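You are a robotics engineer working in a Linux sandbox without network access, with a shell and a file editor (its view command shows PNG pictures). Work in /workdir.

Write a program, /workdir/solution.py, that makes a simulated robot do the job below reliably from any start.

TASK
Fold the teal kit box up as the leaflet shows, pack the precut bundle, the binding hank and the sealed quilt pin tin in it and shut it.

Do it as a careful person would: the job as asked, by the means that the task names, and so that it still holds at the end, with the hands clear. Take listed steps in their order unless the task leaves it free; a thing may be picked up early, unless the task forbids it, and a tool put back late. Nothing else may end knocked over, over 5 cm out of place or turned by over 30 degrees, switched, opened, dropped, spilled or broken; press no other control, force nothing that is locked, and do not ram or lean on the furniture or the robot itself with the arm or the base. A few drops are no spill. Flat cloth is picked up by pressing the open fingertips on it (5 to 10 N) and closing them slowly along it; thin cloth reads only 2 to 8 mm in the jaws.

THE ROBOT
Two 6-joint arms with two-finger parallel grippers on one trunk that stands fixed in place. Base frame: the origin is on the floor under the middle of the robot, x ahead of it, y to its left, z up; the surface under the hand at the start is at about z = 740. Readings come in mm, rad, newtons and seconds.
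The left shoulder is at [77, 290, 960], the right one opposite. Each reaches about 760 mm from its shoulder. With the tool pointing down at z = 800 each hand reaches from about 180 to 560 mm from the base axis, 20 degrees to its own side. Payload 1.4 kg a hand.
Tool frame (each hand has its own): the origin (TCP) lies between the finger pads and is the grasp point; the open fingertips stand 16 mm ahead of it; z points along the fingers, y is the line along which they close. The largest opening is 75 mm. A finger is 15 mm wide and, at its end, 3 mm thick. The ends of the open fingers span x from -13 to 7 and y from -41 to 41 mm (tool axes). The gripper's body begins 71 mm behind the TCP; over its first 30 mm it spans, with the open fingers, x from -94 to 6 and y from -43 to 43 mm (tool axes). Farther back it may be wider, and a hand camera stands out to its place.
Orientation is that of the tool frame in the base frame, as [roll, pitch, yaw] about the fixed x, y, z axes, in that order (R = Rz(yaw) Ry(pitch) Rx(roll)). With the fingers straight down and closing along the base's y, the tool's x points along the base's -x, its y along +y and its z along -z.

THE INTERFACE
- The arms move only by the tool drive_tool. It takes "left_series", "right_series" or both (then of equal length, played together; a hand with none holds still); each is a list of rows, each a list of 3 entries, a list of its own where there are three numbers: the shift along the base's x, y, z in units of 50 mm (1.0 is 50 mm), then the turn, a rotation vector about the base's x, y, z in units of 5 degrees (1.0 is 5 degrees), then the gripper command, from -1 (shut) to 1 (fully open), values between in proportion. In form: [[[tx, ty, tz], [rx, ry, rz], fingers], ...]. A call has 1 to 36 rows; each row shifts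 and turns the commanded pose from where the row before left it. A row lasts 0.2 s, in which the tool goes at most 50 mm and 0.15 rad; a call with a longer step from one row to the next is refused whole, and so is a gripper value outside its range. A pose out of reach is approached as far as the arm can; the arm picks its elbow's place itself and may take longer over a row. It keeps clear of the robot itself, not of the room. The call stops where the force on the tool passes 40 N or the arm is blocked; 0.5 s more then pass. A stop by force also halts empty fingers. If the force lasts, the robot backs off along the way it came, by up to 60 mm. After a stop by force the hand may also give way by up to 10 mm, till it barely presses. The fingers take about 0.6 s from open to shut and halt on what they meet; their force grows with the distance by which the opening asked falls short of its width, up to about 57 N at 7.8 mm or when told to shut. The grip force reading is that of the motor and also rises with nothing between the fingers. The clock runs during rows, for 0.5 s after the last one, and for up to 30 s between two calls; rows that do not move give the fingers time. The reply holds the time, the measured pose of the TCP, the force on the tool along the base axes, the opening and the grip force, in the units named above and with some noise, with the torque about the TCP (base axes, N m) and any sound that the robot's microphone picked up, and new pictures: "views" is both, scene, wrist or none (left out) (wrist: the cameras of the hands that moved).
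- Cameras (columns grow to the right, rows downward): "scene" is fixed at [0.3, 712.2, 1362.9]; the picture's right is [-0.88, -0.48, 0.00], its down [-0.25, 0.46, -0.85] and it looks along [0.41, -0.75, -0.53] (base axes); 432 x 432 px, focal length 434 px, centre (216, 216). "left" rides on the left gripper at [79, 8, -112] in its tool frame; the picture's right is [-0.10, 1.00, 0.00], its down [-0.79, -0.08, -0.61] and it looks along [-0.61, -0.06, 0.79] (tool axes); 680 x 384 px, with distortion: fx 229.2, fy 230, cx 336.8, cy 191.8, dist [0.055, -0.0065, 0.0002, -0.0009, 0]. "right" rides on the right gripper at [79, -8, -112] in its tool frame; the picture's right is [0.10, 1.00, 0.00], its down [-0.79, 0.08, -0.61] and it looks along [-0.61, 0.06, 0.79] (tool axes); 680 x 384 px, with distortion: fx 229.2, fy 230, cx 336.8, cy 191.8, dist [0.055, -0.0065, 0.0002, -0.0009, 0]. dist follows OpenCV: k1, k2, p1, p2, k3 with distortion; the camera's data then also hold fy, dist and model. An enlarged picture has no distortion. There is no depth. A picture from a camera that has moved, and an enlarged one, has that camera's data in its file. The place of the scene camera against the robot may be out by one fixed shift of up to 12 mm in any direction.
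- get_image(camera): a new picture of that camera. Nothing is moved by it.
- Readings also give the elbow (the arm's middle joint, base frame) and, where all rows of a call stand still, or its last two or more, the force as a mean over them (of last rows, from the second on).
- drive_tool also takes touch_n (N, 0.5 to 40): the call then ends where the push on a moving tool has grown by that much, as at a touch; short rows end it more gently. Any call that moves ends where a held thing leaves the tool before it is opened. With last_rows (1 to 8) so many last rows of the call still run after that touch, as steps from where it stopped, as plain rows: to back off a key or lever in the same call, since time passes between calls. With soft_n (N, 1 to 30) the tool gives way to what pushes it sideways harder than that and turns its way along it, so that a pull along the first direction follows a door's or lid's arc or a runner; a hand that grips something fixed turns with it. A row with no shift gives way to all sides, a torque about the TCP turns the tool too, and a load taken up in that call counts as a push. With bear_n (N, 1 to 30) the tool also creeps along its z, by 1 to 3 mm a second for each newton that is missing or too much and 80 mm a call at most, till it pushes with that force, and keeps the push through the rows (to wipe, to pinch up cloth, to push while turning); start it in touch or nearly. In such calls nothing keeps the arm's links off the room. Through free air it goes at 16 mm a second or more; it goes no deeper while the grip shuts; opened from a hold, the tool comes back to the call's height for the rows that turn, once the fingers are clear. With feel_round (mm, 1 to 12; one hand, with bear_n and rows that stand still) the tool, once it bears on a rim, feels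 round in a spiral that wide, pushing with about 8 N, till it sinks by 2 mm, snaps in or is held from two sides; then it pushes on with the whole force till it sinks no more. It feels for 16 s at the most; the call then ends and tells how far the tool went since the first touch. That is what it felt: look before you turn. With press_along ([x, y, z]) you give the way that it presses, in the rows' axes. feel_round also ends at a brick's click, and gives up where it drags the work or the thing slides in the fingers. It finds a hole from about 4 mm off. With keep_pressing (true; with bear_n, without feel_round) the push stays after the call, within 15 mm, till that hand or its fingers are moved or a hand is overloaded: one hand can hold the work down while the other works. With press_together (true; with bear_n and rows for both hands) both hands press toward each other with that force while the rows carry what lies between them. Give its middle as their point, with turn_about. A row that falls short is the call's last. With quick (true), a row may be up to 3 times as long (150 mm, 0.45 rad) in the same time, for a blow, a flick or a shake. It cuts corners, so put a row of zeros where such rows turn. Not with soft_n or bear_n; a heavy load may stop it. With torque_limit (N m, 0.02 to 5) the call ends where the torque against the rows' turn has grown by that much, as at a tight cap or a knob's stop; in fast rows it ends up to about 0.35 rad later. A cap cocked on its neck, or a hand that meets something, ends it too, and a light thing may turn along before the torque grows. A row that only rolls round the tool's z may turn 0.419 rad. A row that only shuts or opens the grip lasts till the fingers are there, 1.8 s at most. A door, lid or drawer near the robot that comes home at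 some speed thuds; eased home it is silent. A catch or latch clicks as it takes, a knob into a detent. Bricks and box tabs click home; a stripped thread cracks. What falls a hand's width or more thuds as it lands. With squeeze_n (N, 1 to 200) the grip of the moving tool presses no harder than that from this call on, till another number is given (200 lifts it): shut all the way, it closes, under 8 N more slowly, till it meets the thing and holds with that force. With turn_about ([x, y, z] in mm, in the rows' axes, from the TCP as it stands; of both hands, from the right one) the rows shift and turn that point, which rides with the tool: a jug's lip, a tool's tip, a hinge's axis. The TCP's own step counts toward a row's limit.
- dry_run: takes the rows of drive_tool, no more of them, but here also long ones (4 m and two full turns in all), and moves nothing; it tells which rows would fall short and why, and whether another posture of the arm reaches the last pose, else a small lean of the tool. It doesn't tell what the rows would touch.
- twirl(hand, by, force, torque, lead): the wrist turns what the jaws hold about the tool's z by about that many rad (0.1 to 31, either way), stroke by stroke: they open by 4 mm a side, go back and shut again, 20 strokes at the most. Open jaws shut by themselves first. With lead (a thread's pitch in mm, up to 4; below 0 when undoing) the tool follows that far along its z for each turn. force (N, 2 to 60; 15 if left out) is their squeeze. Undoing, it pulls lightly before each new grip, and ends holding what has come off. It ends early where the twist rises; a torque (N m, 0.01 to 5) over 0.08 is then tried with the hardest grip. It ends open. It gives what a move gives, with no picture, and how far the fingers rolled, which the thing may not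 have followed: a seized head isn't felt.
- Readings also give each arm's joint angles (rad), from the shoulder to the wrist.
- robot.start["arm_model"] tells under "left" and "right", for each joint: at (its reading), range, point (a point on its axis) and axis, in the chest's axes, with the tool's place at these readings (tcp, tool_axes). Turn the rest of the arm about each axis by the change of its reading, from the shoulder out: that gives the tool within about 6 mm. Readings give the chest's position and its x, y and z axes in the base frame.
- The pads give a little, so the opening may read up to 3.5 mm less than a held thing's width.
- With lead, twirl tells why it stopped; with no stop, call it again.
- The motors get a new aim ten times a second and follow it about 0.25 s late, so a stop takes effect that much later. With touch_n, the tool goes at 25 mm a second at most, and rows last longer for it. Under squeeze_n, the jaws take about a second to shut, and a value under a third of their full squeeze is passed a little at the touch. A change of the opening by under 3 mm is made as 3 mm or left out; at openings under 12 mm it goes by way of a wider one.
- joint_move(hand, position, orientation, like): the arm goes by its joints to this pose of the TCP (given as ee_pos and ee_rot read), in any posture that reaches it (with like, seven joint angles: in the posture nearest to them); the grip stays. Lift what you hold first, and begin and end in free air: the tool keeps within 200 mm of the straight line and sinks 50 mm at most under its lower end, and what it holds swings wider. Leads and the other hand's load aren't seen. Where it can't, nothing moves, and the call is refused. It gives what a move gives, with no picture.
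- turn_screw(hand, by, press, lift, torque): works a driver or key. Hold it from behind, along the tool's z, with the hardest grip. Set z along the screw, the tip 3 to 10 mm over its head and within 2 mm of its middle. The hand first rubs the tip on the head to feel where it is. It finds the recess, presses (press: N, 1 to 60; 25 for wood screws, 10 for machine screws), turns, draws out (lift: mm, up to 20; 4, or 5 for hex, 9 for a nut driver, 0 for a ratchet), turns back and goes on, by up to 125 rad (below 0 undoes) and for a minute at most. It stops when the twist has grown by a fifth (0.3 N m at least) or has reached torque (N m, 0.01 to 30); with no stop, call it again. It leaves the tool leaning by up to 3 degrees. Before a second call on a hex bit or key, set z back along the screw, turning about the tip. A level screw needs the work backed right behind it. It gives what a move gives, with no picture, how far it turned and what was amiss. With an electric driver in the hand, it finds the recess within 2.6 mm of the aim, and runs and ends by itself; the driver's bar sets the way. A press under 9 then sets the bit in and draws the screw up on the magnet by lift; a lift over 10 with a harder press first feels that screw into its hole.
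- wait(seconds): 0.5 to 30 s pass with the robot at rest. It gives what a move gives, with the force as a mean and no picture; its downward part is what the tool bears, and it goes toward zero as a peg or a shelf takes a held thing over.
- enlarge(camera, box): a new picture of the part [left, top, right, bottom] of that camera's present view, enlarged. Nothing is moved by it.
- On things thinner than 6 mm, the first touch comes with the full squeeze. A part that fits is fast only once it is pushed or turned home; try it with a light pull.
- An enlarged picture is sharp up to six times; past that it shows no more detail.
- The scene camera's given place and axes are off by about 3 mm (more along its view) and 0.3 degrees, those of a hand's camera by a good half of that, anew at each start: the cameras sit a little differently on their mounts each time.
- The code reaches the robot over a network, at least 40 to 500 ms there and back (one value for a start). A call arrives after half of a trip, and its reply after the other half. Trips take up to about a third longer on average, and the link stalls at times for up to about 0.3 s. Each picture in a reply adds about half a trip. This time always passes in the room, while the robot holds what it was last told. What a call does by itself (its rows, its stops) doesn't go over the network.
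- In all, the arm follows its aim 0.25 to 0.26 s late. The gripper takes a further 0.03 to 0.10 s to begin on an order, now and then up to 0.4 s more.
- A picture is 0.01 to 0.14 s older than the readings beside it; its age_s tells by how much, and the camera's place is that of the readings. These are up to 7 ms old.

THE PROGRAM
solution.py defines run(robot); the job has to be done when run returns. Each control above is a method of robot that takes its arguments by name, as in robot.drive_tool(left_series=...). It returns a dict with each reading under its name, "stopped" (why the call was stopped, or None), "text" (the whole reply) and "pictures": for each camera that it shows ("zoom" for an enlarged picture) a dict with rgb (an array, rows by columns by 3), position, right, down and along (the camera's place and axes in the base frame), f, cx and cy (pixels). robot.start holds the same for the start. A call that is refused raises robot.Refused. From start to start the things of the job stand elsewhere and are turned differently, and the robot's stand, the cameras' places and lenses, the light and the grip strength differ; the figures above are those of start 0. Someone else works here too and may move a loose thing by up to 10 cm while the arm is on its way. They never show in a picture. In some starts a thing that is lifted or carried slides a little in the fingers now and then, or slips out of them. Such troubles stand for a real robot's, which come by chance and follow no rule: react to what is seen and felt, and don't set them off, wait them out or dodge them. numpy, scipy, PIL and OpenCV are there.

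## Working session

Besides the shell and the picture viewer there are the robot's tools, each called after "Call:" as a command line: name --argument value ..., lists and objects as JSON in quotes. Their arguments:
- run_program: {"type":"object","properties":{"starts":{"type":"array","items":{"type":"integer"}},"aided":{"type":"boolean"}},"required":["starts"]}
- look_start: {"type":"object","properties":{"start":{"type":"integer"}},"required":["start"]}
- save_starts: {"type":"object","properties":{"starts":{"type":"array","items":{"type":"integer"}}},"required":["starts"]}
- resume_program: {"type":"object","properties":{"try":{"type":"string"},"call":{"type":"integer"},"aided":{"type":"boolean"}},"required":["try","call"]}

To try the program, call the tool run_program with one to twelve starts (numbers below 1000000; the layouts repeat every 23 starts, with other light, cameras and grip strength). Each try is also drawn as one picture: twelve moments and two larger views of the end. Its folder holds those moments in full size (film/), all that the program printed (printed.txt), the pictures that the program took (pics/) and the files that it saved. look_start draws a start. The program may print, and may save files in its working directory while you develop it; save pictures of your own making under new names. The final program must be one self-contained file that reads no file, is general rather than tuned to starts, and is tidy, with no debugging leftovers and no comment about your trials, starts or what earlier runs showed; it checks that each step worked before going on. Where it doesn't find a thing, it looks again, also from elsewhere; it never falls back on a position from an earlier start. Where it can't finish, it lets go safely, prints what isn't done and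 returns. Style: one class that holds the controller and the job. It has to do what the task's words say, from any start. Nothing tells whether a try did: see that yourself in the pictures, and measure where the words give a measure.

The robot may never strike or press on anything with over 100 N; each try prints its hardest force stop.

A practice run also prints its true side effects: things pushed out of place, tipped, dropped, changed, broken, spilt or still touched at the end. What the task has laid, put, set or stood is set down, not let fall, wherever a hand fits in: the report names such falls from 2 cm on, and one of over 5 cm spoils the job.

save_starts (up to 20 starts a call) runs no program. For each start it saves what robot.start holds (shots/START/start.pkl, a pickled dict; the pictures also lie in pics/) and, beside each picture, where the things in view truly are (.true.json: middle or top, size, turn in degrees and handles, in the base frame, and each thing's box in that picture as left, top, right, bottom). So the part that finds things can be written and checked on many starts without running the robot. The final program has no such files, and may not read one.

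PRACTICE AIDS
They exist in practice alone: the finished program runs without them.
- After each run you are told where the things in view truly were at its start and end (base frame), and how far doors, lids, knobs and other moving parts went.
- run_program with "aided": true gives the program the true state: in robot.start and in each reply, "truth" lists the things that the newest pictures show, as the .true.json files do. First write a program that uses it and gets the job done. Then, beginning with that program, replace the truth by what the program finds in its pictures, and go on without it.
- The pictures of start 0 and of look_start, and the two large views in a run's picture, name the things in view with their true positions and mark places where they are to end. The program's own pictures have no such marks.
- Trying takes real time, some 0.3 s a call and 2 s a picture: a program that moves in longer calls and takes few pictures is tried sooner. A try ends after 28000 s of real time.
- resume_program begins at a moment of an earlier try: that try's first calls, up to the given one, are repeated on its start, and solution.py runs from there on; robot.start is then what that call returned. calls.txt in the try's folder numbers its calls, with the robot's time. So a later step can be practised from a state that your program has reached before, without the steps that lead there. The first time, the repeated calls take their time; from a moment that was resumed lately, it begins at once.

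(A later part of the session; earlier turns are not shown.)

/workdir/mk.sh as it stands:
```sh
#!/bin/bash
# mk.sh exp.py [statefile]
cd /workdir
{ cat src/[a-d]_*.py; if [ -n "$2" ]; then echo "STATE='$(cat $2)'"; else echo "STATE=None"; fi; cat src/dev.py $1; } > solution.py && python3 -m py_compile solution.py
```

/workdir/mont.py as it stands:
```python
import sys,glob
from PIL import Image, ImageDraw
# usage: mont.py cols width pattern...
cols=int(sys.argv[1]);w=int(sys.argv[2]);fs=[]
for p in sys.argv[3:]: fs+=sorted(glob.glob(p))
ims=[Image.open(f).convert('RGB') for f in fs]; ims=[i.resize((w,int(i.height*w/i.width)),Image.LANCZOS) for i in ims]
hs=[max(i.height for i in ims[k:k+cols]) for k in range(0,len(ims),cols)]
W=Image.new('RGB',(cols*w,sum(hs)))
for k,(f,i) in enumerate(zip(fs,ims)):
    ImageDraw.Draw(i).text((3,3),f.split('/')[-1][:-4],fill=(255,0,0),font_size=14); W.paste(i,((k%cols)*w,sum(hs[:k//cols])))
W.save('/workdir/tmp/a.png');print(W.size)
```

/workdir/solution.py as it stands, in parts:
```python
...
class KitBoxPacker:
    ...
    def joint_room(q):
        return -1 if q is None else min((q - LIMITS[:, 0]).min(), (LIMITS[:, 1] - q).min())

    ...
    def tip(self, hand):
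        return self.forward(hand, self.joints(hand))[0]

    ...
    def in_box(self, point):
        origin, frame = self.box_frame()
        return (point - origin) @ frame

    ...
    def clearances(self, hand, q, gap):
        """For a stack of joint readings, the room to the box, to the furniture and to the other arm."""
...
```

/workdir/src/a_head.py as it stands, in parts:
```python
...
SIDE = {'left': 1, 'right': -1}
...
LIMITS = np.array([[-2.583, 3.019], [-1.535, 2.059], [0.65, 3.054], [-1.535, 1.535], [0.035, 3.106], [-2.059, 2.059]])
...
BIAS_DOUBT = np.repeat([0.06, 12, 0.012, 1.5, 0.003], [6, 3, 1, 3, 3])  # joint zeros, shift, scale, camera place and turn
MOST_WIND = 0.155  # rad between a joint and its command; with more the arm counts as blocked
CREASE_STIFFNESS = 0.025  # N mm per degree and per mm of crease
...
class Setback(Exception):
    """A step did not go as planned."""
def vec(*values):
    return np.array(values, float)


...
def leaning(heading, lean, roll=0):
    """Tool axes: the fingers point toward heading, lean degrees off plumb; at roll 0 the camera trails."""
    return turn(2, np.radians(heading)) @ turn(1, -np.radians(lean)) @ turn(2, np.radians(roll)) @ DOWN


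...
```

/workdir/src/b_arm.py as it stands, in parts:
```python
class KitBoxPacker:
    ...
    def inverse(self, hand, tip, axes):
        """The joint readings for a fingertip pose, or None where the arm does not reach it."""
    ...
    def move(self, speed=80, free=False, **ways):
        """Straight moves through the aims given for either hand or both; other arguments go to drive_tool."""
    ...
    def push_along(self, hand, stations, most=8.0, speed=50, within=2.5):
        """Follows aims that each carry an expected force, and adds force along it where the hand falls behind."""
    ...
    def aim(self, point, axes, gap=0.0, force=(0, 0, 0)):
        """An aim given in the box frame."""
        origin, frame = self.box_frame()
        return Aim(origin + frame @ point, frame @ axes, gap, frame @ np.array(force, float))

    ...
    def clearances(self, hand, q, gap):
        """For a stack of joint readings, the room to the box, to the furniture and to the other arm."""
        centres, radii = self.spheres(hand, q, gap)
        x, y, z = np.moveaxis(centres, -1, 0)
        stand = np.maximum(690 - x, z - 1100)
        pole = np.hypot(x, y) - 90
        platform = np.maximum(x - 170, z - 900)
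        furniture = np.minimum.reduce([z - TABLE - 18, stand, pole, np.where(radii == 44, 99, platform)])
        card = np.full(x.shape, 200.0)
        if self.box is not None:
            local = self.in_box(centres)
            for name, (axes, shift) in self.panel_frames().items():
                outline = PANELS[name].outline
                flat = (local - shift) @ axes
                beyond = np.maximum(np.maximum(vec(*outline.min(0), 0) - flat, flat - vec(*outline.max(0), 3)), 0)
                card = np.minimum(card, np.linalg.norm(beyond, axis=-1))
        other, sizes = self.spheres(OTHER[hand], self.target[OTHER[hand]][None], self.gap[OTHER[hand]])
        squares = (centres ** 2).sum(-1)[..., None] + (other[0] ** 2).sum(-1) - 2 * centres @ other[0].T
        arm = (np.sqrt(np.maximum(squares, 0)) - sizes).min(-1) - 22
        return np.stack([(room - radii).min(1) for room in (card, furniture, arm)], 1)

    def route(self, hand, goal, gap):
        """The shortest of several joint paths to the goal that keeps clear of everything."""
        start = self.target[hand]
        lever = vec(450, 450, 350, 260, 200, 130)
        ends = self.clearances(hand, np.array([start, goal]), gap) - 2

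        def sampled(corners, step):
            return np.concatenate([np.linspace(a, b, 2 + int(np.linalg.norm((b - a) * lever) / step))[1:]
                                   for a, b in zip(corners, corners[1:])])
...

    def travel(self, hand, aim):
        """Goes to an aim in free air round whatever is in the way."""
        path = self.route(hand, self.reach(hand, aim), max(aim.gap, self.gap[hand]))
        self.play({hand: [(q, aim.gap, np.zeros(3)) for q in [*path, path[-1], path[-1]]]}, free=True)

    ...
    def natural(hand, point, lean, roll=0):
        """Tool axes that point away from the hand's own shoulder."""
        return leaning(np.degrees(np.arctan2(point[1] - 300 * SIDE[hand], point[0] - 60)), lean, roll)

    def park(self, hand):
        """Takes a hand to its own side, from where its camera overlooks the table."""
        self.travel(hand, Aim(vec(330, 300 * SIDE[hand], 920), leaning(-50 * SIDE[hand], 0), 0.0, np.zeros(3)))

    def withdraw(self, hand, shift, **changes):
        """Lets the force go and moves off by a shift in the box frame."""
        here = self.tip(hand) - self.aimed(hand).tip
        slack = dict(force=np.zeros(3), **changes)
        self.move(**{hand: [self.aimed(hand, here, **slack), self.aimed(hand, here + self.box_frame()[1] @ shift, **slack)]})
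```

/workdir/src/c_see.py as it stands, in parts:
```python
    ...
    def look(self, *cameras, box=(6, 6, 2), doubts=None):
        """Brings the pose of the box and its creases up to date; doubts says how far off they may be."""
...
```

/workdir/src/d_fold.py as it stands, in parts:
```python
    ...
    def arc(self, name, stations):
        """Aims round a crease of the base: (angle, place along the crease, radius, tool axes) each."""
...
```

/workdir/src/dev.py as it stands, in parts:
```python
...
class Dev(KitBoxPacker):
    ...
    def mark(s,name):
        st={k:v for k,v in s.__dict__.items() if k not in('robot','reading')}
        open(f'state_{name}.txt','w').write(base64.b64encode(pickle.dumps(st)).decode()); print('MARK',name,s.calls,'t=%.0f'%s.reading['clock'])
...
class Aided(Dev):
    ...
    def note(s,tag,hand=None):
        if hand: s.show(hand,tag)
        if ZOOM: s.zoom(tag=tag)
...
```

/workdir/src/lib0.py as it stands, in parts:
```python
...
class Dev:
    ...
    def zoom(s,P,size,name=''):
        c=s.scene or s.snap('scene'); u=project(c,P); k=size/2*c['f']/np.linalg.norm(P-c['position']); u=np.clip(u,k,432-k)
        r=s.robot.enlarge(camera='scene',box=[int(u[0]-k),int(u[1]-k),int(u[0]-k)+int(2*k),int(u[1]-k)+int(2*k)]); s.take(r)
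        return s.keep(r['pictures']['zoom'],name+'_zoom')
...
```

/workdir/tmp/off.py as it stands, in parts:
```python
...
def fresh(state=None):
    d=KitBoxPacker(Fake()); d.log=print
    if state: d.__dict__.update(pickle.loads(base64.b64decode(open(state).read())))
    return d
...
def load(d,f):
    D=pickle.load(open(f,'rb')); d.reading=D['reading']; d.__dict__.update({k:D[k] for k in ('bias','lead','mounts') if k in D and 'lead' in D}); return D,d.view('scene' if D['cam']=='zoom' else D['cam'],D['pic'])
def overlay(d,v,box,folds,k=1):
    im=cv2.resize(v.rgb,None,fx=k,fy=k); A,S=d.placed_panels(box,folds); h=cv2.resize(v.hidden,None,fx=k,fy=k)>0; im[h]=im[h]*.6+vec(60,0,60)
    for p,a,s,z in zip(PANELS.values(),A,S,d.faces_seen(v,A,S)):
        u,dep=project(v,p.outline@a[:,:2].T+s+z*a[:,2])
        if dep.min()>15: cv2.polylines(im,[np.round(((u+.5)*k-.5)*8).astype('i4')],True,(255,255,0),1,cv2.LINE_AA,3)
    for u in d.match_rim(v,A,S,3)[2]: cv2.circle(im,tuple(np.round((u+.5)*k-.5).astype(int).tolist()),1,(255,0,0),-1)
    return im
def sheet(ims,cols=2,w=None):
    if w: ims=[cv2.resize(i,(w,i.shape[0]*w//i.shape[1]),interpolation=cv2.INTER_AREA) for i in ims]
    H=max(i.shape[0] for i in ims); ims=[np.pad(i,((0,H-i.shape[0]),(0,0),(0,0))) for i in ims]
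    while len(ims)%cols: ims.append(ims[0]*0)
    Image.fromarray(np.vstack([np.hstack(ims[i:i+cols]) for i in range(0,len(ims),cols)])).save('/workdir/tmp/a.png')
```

Call:
resume_program --try "029_start19" --call 104 --aided true

```text
start 19: the program crashed; ended at 231 s after 18 calls; force stops 0; side effects: kit box lid is still touched; kit box left dust is still touched; picture: runs/030_start19/film.png
truly, at the start (base frame, mm): teal kit box middle [463.0, -45.0, 741.0], turned -81.0 degrees; precut bundle middle [567.0, -341.0, 749.0], turned 65.0 degrees; teal kit box inside top [466.0, -44.0, 743.0], turned -81.0 degrees; binding hank middle [555.0, 411.0, 748.0], turned -178.0 degrees; sealed quilt pin tin middle [630.0, -224.0, 748.0], turned -167.0 degrees; teal kit box left front ear middle [357.0, 61.0, 741.0], turned to -0.0 degrees (shut 90.0, open 0.0); teal kit box left wall top middle [437.0, 113.0, 741.0], turned to 0.0 degrees (shut 90.0, open 0.0); teal kit box left inner wall middle [432.0, 144.0, 741.0], turned to 0.0 degrees (shut 90.0, open 0.0); teal kit box left outer wall middle [442.0, 81.0, 741.0], turned to -0.0 degrees (shut 90.0, open 0.0); teal kit box right front ear middle [396.0, -178.0, 741.0], turned to -0.0 degrees (shut 90.0, open 0.0); teal kit box front wall middle [376.0, -59.0, 741.0], turned to 0.0 degrees (shut 90.0, open 0.0); teal kit box left back ear middle [529.0, 88.0, 741.0], turned to 0.0 degrees (shut 90.0, open 0.0); teal kit box right outer wall middle [483.0, -171.0, 741.0], turned to -0.0 degrees (shut 90.0, open 0.0); teal kit box right wall top middle [488.0, -203.0, 741.0], turned to 0.0 degrees (shut 90.0, open 0.0); teal kit box right inner wall middle [493.0, -234.0, 741.0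], turned to 0.0 degrees (shut 90.0, open 0.0); teal kit box back wall middle [550.0, -31.0, 741.0], turned to -0.0 degrees (shut 90.0, open 0.0)
truly, at the end (base frame, mm): teal kit box middle [424.0, -31.0, 741.0], turned -45.0 degrees; precut bundle middle [567.0, -341.0, 749.0], turned 65.0 degrees; teal kit box inside top [426.0, -29.0, 743.0], turned -45.0 degrees; binding hank middle [555.0, 411.0, 748.0], turned -178.0 degrees; sealed quilt pin tin middle [630.0, -224.0, 748.0], turned -167.0 degrees; teal kit box left back ear middle [372.0, 88.0, 767.0], turned to 0.0 degrees (shut 90.0, open 0.0); teal kit box left lid wing middle [337.0, 35.0, 826.0], turned to 6.4 degrees (shut 90.0, open 0.0); teal kit box front wall middle [362.0, -94.0, 742.0], turned to 0.3 degrees (shut 90.0, open 0.0); teal kit box left front ear middle [277.0, -7.0, 742.0], turned to 0.0 degrees (shut 90.0, open 0.0); teal kit box left outer wall middle [333.0, 59.0, 742.0], turned to 0.2 degrees (shut 90.0, open 0.0); teal kit box lid middle [416.0, -39.0, 827.0], turned to 32.8 degrees (shut 90.0, open 0.0); teal kit box left wall top middle [310.0, 81.0, 742.0], turned to -0.0 degrees (shut 90.0, open 0.0); teal kit box back wall middle [457.0, 2.0, 768.0], turned to 113.0 degrees (shut 90.0, open 0.0); teal kit box left inner wall middle [288.0, 104.0, 742.0], turned to -0.0 degrees (shut 90.0, open 0.0); teal kit box tuck flap middle [367.0, -88.0, 873.0], turned to 1.0 degrees (shut 90.0, open 0.0); teal kit box right lid wing middle [492.0, -117.0, 828.0], turned to -0.0 degrees (shut 90.0, open 0.0)
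truly, parts that move: teal kit box left front ear turns from 90 (shut) to 0 (open) degrees: -0 at the start, -0 to -0 on the way, 0 at the end; teal kit box left wall top turns from 90 (shut) to 0 (open) degrees: 0 at the start, 0 to 0 on the way, -0 at the end; teal kit box left inner wall turns from 90 (shut) to 0 (open) degrees: 0 at the start, 0 to 0 on the way, -0 at the end; teal kit box left outer wall turns from 90 (shut) to 0 (open) degrees: -0 at the start, -0 to 0.2 on the way, 0.2 at the end; teal kit box right front ear turns from 90 (shut) to 0 (open) degrees: -0 at the start, -0 to -0 on the way, 0 at the end; teal kit box front wall turns from 90 (shut) to 0 (open) degrees: 0 at the start, 0 to 0.3 on the way, 0.3 at the end; teal kit box left back ear turns from 90 (shut) to 0 (open) degrees: 0 at the start, 0 to 0 on the way, 0 at the end; teal kit box right outer wall turns from 90 (shut) to 0 (open) degrees: -0 at the start, -0 to -0 on the way, 0 at the end
under l p=[-103.3  180.5    8.2] err=[1.7 1.6 2.5] F=[ 1. -0.  0.] w=0.0
under [419. -19. -40.] 0 back=7 lid=21 tuck=1 lw=1
part l p=[-88.2 120.3  71.7] err=[-0.2  3.5  1.2] F=[ 0.  -3.   2.5] w=0.0
part [418. -25. -44.] 0 back=32 lid=46 tuck=1 lw=16
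up l p=[-78.8  25.3  61.2] err=[ -4.8 -12.2   6.3] F=[-0.  -0.4 -0.2] w=0.0
up [418. -25. -44.] 0 back=118 lid=35 tuck=1 lw=6
MARK d 121 t=229
Traceback (most recent call last):
  File "solution.py", line 872, in run
    d.fold_back_wall()
    ~~~~~~~~~~~~~~~~^^
  File "solution.py", line 804, in fold_back_wall
    self.move(right=self.aimed('right', self.box_frame()[1] @ vec(10, -110, 10)))
    ~~~~~~~~~^^^^^^^^^^^^^^^^^^^^^^^^^^^^^^^^^^^^^^^^^^^^^^^^^^^^^^^^^^^^^^^^^^^^
  File "solution.py", line 303, in move
    q = self.reach(hand, a._replace(tip=a.tip + t * (b.tip - a.tip), axes=spin(t * swing) @ a.axes))
  File "solution.py", line 201, in reach
    raise Setback(f'the {hand} hand does not reach {aim.tip.round()}')
<run_path>.Setback: the right hand does not reach [306. -98. 760.]
```

```bash
cd /workdir && ls runs/030_start19/ && python3 mont.py 3 430 runs/030_start19/p*_zoom.png
```

```text
calls.txt
film
film.png
p041_zoom.pkl
p041_zoom.png
p042_zoom.pkl
p042_zoom.png
p043_zoom.pkl
p043_zoom.png
pics
printed.txt
solution.py
state_d.txt
(1290, 430)
```

View /workdir/tmp/a.png

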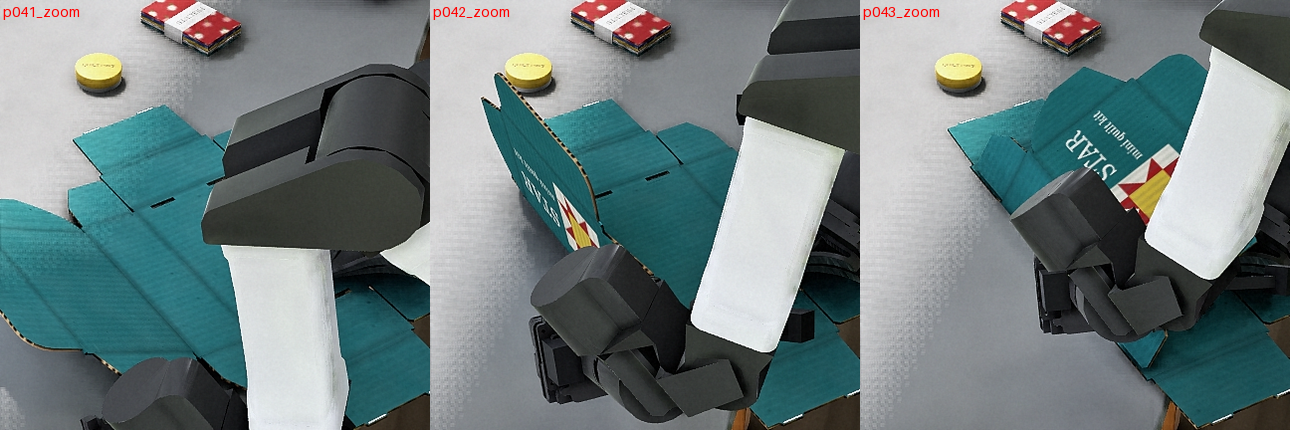

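```bash
cd /workdir && cat > src/e1.py <<'E'
def run(robot):
    d=Aided(robot); s=d
    s.box=vec(424,-25,-44); s.fold.update(back=118,lid=35)
    s.withdraw('right', (0, -15, 6))
    s.move(right=s.aim(vec(-40,-90,12),leaning(115,50,90)))
    s.move(right=s.aim(vec(30,-190,40),leaning(115,35,90)))
    s.note('alone','left'); s.box=s.tbox+(6,0,0); s.fold['back']=0
    way=s.arc('back',[(a,-74,54,leaning(-25,np.interp(a,(120,160),(52,45)),90)) for a in (122,132,142,152,160)])
    s.push_along('left',way[:3]); s.note('a','left')
    s.push_along('left',way[3:]); s.note('over','left')
    back=s.arc('back',[(a,-74,56,leaning(-25,52,90)) for a in (140,120,100,80,65)])
    s.move(80,left=[a._replace(force=np.zeros(3)) for a in back])
    s.note('free'); s.withdraw('left',(-50,30,20)); s.fold.update(back=88,lid=30)
    s.park('left'); s.note('free')
    d.look('left','right','scene',doubts={'back':10,'lid':10,'tuck':6,'left wing':8}); d.mark('e')
E
./mk.sh src/e1.py runs/030_start19/state_d.txt
```

```text
(no output)
```

Call:
resume_program --try "030_start19" --call 121 --aided true

```text
start 19: the program crashed; ended at 233 s after 2 calls; force stops 0; side effects: kit box lid is still touched; kit box left dust is still touched; picture: runs/031_start19/film.png
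truly, at the start (base frame, mm): teal kit box middle [463.0, -45.0, 741.0], turned -81.0 degrees; precut bundle middle [567.0, -341.0, 749.0], turned 65.0 degrees; teal kit box inside top [466.0, -44.0, 743.0], turned -81.0 degrees; binding hank middle [555.0, 411.0, 748.0], turned -178.0 degrees; sealed quilt pin tin middle [630.0, -224.0, 748.0], turned -167.0 degrees; teal kit box left front ear middle [357.0, 61.0, 741.0], turned to -0.0 degrees (shut 90.0, open 0.0); teal kit box left wall top middle [437.0, 113.0, 741.0], turned to 0.0 degrees (shut 90.0, open 0.0); teal kit box left inner wall middle [432.0, 144.0, 741.0], turned to 0.0 degrees (shut 90.0, open 0.0); teal kit box left outer wall middle [442.0, 81.0, 741.0], turned to -0.0 degrees (shut 90.0, open 0.0); teal kit box right front ear middle [396.0, -178.0, 741.0], turned to -0.0 degrees (shut 90.0, open 0.0); teal kit box front wall middle [376.0, -59.0, 741.0], turned to 0.0 degrees (shut 90.0, open 0.0); teal kit box left back ear middle [529.0, 88.0, 741.0], turned to 0.0 degrees (shut 90.0, open 0.0); teal kit box right outer wall middle [483.0, -171.0, 741.0], turned to -0.0 degrees (shut 90.0, open 0.0); teal kit box right wall top middle [488.0, -203.0, 741.0], turned to 0.0 degrees (shut 90.0, open 0.0); teal kit box right inner wall middle [493.0, -234.0, 741.0], turned to 0.0 degrees (shut 90.0, open 0.0); teal kit box back wall middle [550.0, -31.0, 741.0], turned to -0.0 degrees (shut 90.0, open 0.0)
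truly, at the end (base frame, mm): teal kit box middle [424.0, -32.0, 741.0], turned -45.0 degrees; precut bundle middle [567.0, -341.0, 749.0], turned 65.0 degrees; teal kit box inside top [427.0, -30.0, 743.0], turned -45.0 degrees; binding hank middle [555.0, 411.0, 748.0], turned -178.0 degrees; sealed quilt pin tin middle [630.0, -224.0, 748.0], turned -167.0 degrees; teal kit box front wall middle [362.0, -95.0, 742.0], turned to 0.3 degrees (shut 90.0, open 0.0); teal kit box left back ear middle [372.0, 88.0, 767.0], turned to 0.0 degrees (shut 90.0, open 0.0); teal kit box left lid wing middle [339.0, 36.0, 828.0], turned to 6.4 degrees (shut 90.0, open 0.0); teal kit box left front ear middle [277.0, -8.0, 742.0], turned to 0.0 degrees (shut 90.0, open 0.0); teal kit box left outer wall middle [333.0, 58.0, 742.0], turned to 0.1 degrees (shut 90.0, open 0.0); teal kit box left wall top middle [311.0, 80.0, 742.0], turned to -0.0 degrees (shut 90.0, open 0.0); teal kit box back wall middle [458.0, 2.0, 769.0], turned to 111.9 degrees (shut 90.0, open 0.0); teal kit box lid middle [417.0, -39.0, 829.0], turned to 31.7 degrees (shut 90.0, open 0.0); teal kit box tuck flap middle [370.0, -86.0, 878.0], turned to 1.0 degrees (shut 90.0, open 0.0); teal kit box left inner wall middle [288.0, 103.0, 742.0], turned to -0.0 degrees (shut 90.0, open 0.0); teal kit box right front ear middle [448.0, -179.0, 742.0], turned to 0.0 degrees (shut 90.0, open 0.0)
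truly, parts that move: teal kit box left front ear turns from 90 (shut) to 0 (open) degrees: -0 at the start, -0 to -0 on the way, 0 at the end; teal kit box left wall top turns from 90 (shut) to 0 (open) degrees: 0 at the start, 0 to 0 on the way, -0 at the end; teal kit box left inner wall turns from 90 (shut) to 0 (open) degrees: 0 at the start, 0 to 0 on the way, -0 at the end; teal kit box left outer wall turns from 90 (shut) to 0 (open) degrees: -0 at the start, -0 to 0.2 on the way, 0.1 at the end; teal kit box right front ear turns from 90 (shut) to 0 (open) degrees: -0 at the start, -0 to -0 on the way, 0 at the end; teal kit box front wall turns from 90 (shut) to 0 (open) degrees: 0 at the start, 0 to 0.3 on the way, 0.3 at the end; teal kit box left back ear turns from 90 (shut) to 0 (open) degrees: 0 at the start, 0 to 0 on the way, 0 at the end; teal kit box right outer wall turns from 90 (shut) to 0 (open) degrees: -0 at the start, -0 to -0 on the way, 0 at the end
Traceback (most recent call last):
  File "solution.py", line 875, in run
    s.move(right=s.aim(vec(30,-190,40),leaning(115,35,90)))
    ~~~~~~^^^^^^^^^^^^^^^^^^^^^^^^^^^^^^^^^^^^^^^^^^^^^^^^^
  File "solution.py", line 303, in move
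    q = self.reach(hand, a._replace(tip=a.tip + t * (b.tip - a.tip), axes=spin(t * swing) @ a.axes))
  File "solution.py", line 201, in reach
    raise Setback(f'the {hand} hand does not reach {aim.tip.round()}')
<run_path>.Setback: the right hand does not reach [330. -77. 756.]
```

```bash
cd /workdir && cat > dry.py <<'E'
# runs solution.py without physics: checks reach and routes
import sys,pickle,os,numpy as np
os.makedirs('/workdir/tmp/dry',exist_ok=True); os.chdir('/workdir/tmp/dry')
G={'__name__':'x'}; exec(compile(open('/workdir/solution.py').read(),'solution.py','exec'),G); A=G['Aided']; K=G['KitBoxPacker']
V='-v' in sys.argv
def play(s,paths,free=False,**o):
    for h,p in paths.items():
        Q=np.array([x[0] for x in p]); room=min(s.joint_room(q) for q in Q); c=s.clearances(h,Q,max(x[1] for x in p)).min(0) if not free else None
        s.target[h],s.gap[h],s.force[h]=p[-1]; s.command[h]=p[-1][0]
        if V or room<.08 or (c is not None and c[2]<0): print('   ',sys._getframe(2).f_code.co_name,sys._getframe(2).f_lineno,h,len(p),s.in_box(s.tip(h)).round(),'room %.2f'%room,c)
A.play=play; A.joints=lambda s,h:s.target[h] if hasattr(s,'target') and h in s.target else np.delete(np.array(s.reading[h+'_joint angles'],float),2)
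A.look=lambda s,*a,**k:[]; A.note=lambda s,*a,**k:None; A.call=lambda s,*a,**k:s.reading; A.show=lambda *a:None; A.angles=lambda *a:None; A.zoom=lambda *a,**k:None; A.mark=lambda s,n:print('mark',n); A.take=lambda *a:None; A.DRY=True
class R: start=pickle.load(open('/workdir/shots/19/start.pkl','rb'))
G['run'](R()); print('dry ok')
E
cat > src/e1.py <<'E'
def run(robot):
    d=Aided(robot); s=d
    s.box=vec(428,-27,-44); s.fold.update(back=118,lid=35)
    s.withdraw('right', (0, -15, 6))
    s.park('right')
    s.note('alone','left'); s.box=vec(430,-32,-45); s.fold['back']=0
    way=s.arc('back',[(a,-74,54,leaning(-25,np.interp(a,(120,160),(52,45)),90)) for a in (122,132,142,152,160)])
    s.push_along('left',way[:3]); s.note('a','left')
    s.push_along('left',way[3:]); s.note('over','left')
    back=s.arc('back',[(a,-74,56,leaning(-25,52,90)) for a in (140,120,100,80,65)])
    s.move(80,left=[a._replace(force=np.zeros(3)) for a in back])
    s.note('free'); s.withdraw('left',(-50,30,20)); s.fold.update(back=88,lid=30)
    s.park('left'); s.note('free')
    d.look('left','right','scene',doubts={'back':10,'lid':10,'tuck':6,'left wing':8}); d.mark('e')
E
./mk.sh src/e1.py runs/030_start19/state_d.txt; python3 dry.py -v
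```

```text
    withdraw 449 right 4 [-66. -26.   9.] room 0.36 [ -4.9 -19.9  37.5]Traceback (most recent call last):
  File "/workdir/dry.py", line 14, in <module>
    G['run'](R()); print('dry ok')
    ~~~~~~~~^^^^^
  File "solution.py", line 874, in run
    s.park('right')
    ~~~~~~^^^^^^^^^
  File "solution.py", line 443, in park
    self.travel(hand, Aim(vec(330, 300 * SIDE[hand], 920), leaning(-50 * SIDE[hand], 0), 0.0, np.zeros(3)))
    ~~~~~~~~~~~^^^^^^^^^^^^^^^^^^^^^^^^^^^^^^^^^^^^^^^^^^^^^^^^^^^^^^^^^^^^^^^^^^^^^^^^^^^^^^^^^^^^^^^^^^^^
  File "solution.py", line 433, in travel
    path = self.route(hand, self.reach(hand, aim), max(aim.gap, self.gap[hand]))
  File "solution.py", line 429, in route
    raise Setback(f'no clear way for the {hand} hand')
x.Setback: no clear way for the right hand
```

```bash
cd /workdir && python3 - <<'E'
s=open('src/b_arm.py').read()
s=s.replace('''        """For a stack of joint readings, the room to the box, to the furniture and to the other arm."""''','''        """For a stack of joint readings, each sphere's room to the box, to the furniture and to the other arm."""''')
s=s.replace("        return np.stack([(room - radii).min(1) for room in (card, furniture, arm)], 1)\n","        return np.stack([card, furniture, arm], 1) - radii\n")
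a=s.index("    def route("); b=s.index("    def travel(")
s=s[:a]+'''    def way_out(self, hand, q, gap):
        """Small steps that lead from a posture into free air."""
        steps = [q]
        while len(steps) < 30 and self.clearances(hand, steps[-1][None], gap).min() < 24:
            tries = steps[-1:]
            for size in (1, 0.3):
                tries = tries[0] - steps[-1] + size * 5 * self.random.normal(size=(70, 6)) / LEVER
                tries = steps[-1] + tries * 12 / np.linalg.norm(tries * LEVER, axis=1)[:, None]
                tries = np.clip(tries, LIMITS[:, 0] + 0.04, LIMITS[:, 1] - 0.04)
                tries = tries[np.argsort(np.exp(-self.clearances(hand, tries, gap) / 7).sum((1, 2)))]
            steps.append(tries[0])
        return steps

    def route(self, hand, goal, gap):
        """A short joint path to the goal that keeps clear of everything."""
        def sampled(corners, step):
            return np.concatenate([np.linspace(a, b, 2 + int(np.linalg.norm((b - a) * LEVER) / step))[1:]
                                   for a, b in zip(corners, corners[1:])])

        def is_clear(*corners):
            ends = [(q, self.clearances(hand, q[None], gap).min(2) - 1) for q in (corners[0], corners[-1])]
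            for step in (70, 14):
                q = sampled(corners, step)
                needs = [room + 0.1 * np.linalg.norm((q - end) * LEVER, axis=1)[:, None] for end, room in ends]
                if (self.clearances(hand, q, gap).min(2) < np.minimum(np.minimum(*needs), 14)).any():
                    return False
            return True

        if is_clear(self.target[hand], goal):
            return sampled([self.target[hand], goal], 42)
        out, back = self.way_out(hand, self.target[hand], gap), self.way_out(hand, goal, gap)[::-1]
        places = self.random.uniform((240, -50, 830), (520, 400, 1040), (200, 3)) * (1, SIDE[hand], 1)
        stops = [self.inverse(hand, place, self.natural(hand, place, *self.random.uniform((0, -90), (55, 90)))) for place in places]
        stops = [q for q in stops if q is not None]
        detours = [[]] + [[q] for q in stops] + [[a, b] for a in stops[:25] for b in stops[25:50]]
        detours.sort(key=lambda via: np.linalg.norm(np.diff([out[-1], *via, back[0]], axis=0) * LEVER, axis=1).sum())
        for via in detours:
            if is_clear(out[-1], *via, back[0]):
                return sampled([*out[:-1:2], out[-1], *via, *back[:-1:2], goal], 42)
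        raise Setback(f'no clear way for the {hand} hand')

'''+s[b:]
open('src/b_arm.py','w').write(s)
s=open('src/a_head.py').read()
s=s.replace("MOST_WIND =","LEVER = np.array([450, 450, 350, 260, 200, 130])  # roughly how far a hand moves for a radian of each joint\nMOST_WIND =")
open('src/a_head.py','w').write(s)
s=open('dry.py').read()
s=s.replace("max(x[1] for x in p)).min(0) if not free else None","max(x[1] for x in p)).min((0,2)).round()")
open('dry.py','w').write(s)
E
./mk.sh src/e1.py runs/030_start19/state_d.txt; time python3 dry.py -v
```

```text
    withdraw 452 right 4 [-66. -26.   9.] room 0.36 [ -5. -20.  37.]
    park 446 right 46 [ 119. -264.  180.] room 0.14 [-5.  2. 35.]
    push_along 318 left 3 [-74.  23.  42.] room 0.81 [ 30.  19. 283.]
    push_along 318 left 1 [-74.  16.  35.] room 0.89 [ 28.  13. 279.]
    push_along 318 left 2 [-74.   8.  20.] room 0.89 [ 13.  -2. 276.]
    run 883 left 9 [-74.  83.  52.] room 0.78 [  5.   7. 279.]
    withdraw 452 left 5 [-124.  113.   72.] room 0.71 [  5.  30. 325.]
    park 446 left 13 [-305.  164.  180.] room 0.33 [ 54.  51. 368.]
mark e
dry ok
real	0m1.205s
user	0m1.313s
sys	0m0.072s
```

Call:
resume_program --try "030_start19" --call 121 --aided true

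```text
start 19: the program ran to its end; ended at 263 s after 23 calls; force stops 0; side effects: none; picture: runs/032_start19/film.png
truly, at the start (base frame, mm): teal kit box middle [463.0, -45.0, 741.0], turned -81.0 degrees; precut bundle middle [567.0, -341.0, 749.0], turned 65.0 degrees; teal kit box inside top [466.0, -44.0, 743.0], turned -81.0 degrees; binding hank middle [555.0, 411.0, 748.0], turned -178.0 degrees; sealed quilt pin tin middle [630.0, -224.0, 748.0], turned -167.0 degrees; teal kit box left front ear middle [357.0, 61.0, 741.0], turned to -0.0 degrees (shut 90.0, open 0.0); teal kit box left wall top middle [437.0, 113.0, 741.0], turned to 0.0 degrees (shut 90.0, open 0.0); teal kit box left inner wall middle [432.0, 144.0, 741.0], turned to 0.0 degrees (shut 90.0, open 0.0); teal kit box left outer wall middle [442.0, 81.0, 741.0], turned to -0.0 degrees (shut 90.0, open 0.0); teal kit box right front ear middle [396.0, -178.0, 741.0], turned to -0.0 degrees (shut 90.0, open 0.0); teal kit box front wall middle [376.0, -59.0, 741.0], turned to 0.0 degrees (shut 90.0, open 0.0); teal kit box left back ear middle [529.0, 88.0, 741.0], turned to 0.0 degrees (shut 90.0, open 0.0); teal kit box right outer wall middle [483.0, -171.0, 741.0], turned to -0.0 degrees (shut 90.0, open 0.0); teal kit box right wall top middle [488.0, -203.0, 741.0], turned to 0.0 degrees (shut 90.0, open 0.0); teal kit box right inner wall middle [493.0, -234.0, 741.0], turned to 0.0 degrees (shut 90.0, open 0.0); teal kit box back wall middle [550.0, -31.0, 741.0], turned to -0.0 degrees (shut 90.0, open 0.0)
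truly, at the end (base frame, mm): teal kit box middle [405.0, -79.0, 742.0], turned -29.0 degrees; precut bundle middle [567.0, -341.0, 749.0], turned 65.0 degrees; binding hank middle [555.0, 411.0, 748.0], turned -178.0 degrees; sealed quilt pin tin middle [630.0, -224.0, 748.0], turned -167.0 degrees; teal kit box front wall middle [363.0, -155.0, 742.0], turned to 0.3 degrees (shut 90.0, open 0.0); teal kit box right front ear middle [469.0, -213.0, 742.0], turned to 0.0 degrees (shut 90.0, open 0.0); teal kit box left lid wing middle [351.0, 46.0, 852.0], turned to 6.3 degrees (shut 90.0, open 0.0); teal kit box left front ear middle [257.0, -95.0, 742.0], turned to 0.0 degrees (shut 90.0, open 0.0); teal kit box left back ear middle [334.0, 43.0, 766.0], turned to 0.0 degrees (shut 90.0, open 0.0); teal kit box right outer wall middle [517.0, -141.0, 742.0], turned to 0.0 degrees (shut 90.0, open 0.0); teal kit box tuck flap middle [447.0, -4.0, 934.0], turned to 1.0 degrees (shut 90.0, open 0.0); teal kit box right wall top middle [545.0, -156.0, 742.0], turned to 0.0 degrees (shut 90.0, open 0.0); teal kit box lid middle [447.0, -4.0, 851.0], turned to 25.5 degrees (shut 90.0, open 0.0); folded t-shirt middle [480.0, -545.0, 771.0], turned -89.0 degrees; teal kit box right lid wing middle [541.0, -57.0, 852.0], turned to -0.0 degrees (shut 90.0, open 0.0); teal kit box right inner wall middle [573.0, -172.0, 742.0], turned to 0.0 degrees (shut 90.0, open 0.0)
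truly, parts that move: teal kit box left front ear turns from 90 (shut) to 0 (open) degrees: -0 at the start, -0 to -0 on the way, 0 at the end; teal kit box left wall top turns from 90 (shut) to 0 (open) degrees: 0 at the start, 0 to 0 on the way, -0 at the end; teal kit box left inner wall turns from 90 (shut) to 0 (open) degrees: 0 at the start, 0 to 0 on the way, -0 at the end; teal kit box left outer wall turns from 90 (shut) to 0 (open) degrees: -0 at the start, -0 to 0.2 on the way, -0 at the end; teal kit box right front ear turns from 90 (shut) to 0 (open) degrees: -0 at the start, -0 to -0 on the way, 0 at the end; teal kit box front wall turns from 90 (shut) to 0 (open) degrees: 0 at the start, 0 to 0.3 on the way, 0.3 at the end; teal kit box left back ear turns from 90 (shut) to 0 (open) degrees: 0 at the start, 0 to 0 on the way, 0 at the end; teal kit box right outer wall turns from 90 (shut) to 0 (open) degrees: -0 at the start, -0 to -0 on the way, 0 at the end
alone l p=[-75.8  37.6  63.8] err=[7.6 2.8 8.9] F=[ 0.  -0.4 -0.2] w=0.0
alone [423. -38. -44.] 0 back=105 lid=29 tuck=1 lw=6
a l p=[-76.4  14.7  31.4] err=[-2.4 -1.7 -3.3] F=[-0.  -0.3 -0.4] w=0.0
a [405. -79. -29.] 0 back=64 lid=26 tuck=1 lw=6
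over l p=[-76.9   5.3  16.3] err=[-2.9 -3.  -3.6] F=[-0.  -0.2 -0.6] w=0.0
over [405. -79. -29.] 0 back=64 lid=26 tuck=1 lw=6
free [405. -79. -29.] 0 back=64 lid=26 tuck=1 lw=6
free [405. -79. -29.] 0 back=64? lid=26 tuck=1 lw=6
  seen 398 0.93 [1.7 1.5 0.2 4.  7.4 6.  7.3]
look [408.7 -77.1 -28.8] [3.7 1.9 0.2] back=77/64 lid=31/26 tuck=5/1 lw=-5/6
MARK e 144 t=262
```

```bash
cd /workdir && ls runs/032_start19/ && cat > tmp/t1.py <<'E'
exec(open('/workdir/tmp/off.py').read())
d=fresh('/workdir/runs/032_start19/state_e.txt'); ims=[]
for f in sorted(glob.glob('/workdir/runs/032_start19/p*.pkl'))[-3:]:
    D,v=load(d,f); ims.append(overlay(d,v,d.box,d.fold))
for f in sorted(glob.glob('/workdir/runs/032_start19/p*zoom.png'))[:1]: ims.append(np.array(Image.open(f)))
sheet([cv2.resize(i,(i.shape[1]*384//i.shape[0],384)) if i.shape[1]==680 else np.pad(cv2.resize(i,(384,384)),((0,0),(0,296),(0,0))) for i in ims],2)
E
python3 tmp/t1.py
```

```text
calls.txt
film
film.png
p044_zoom.pkl
p044_zoom.png
p045_zoom.pkl
p045_zoom.png
p046_zoom.pkl
p046_zoom.png
p047_zoom.pkl
p047_zoom.png
p048_zoom.pkl
p048_zoom.png
p049_left.pkl
p049_left.png
p050_right.pkl
p050_right.png
p051_scene.pkl
p051_scene.png
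pics
printed.txt
solution.py
state_e.txt
```

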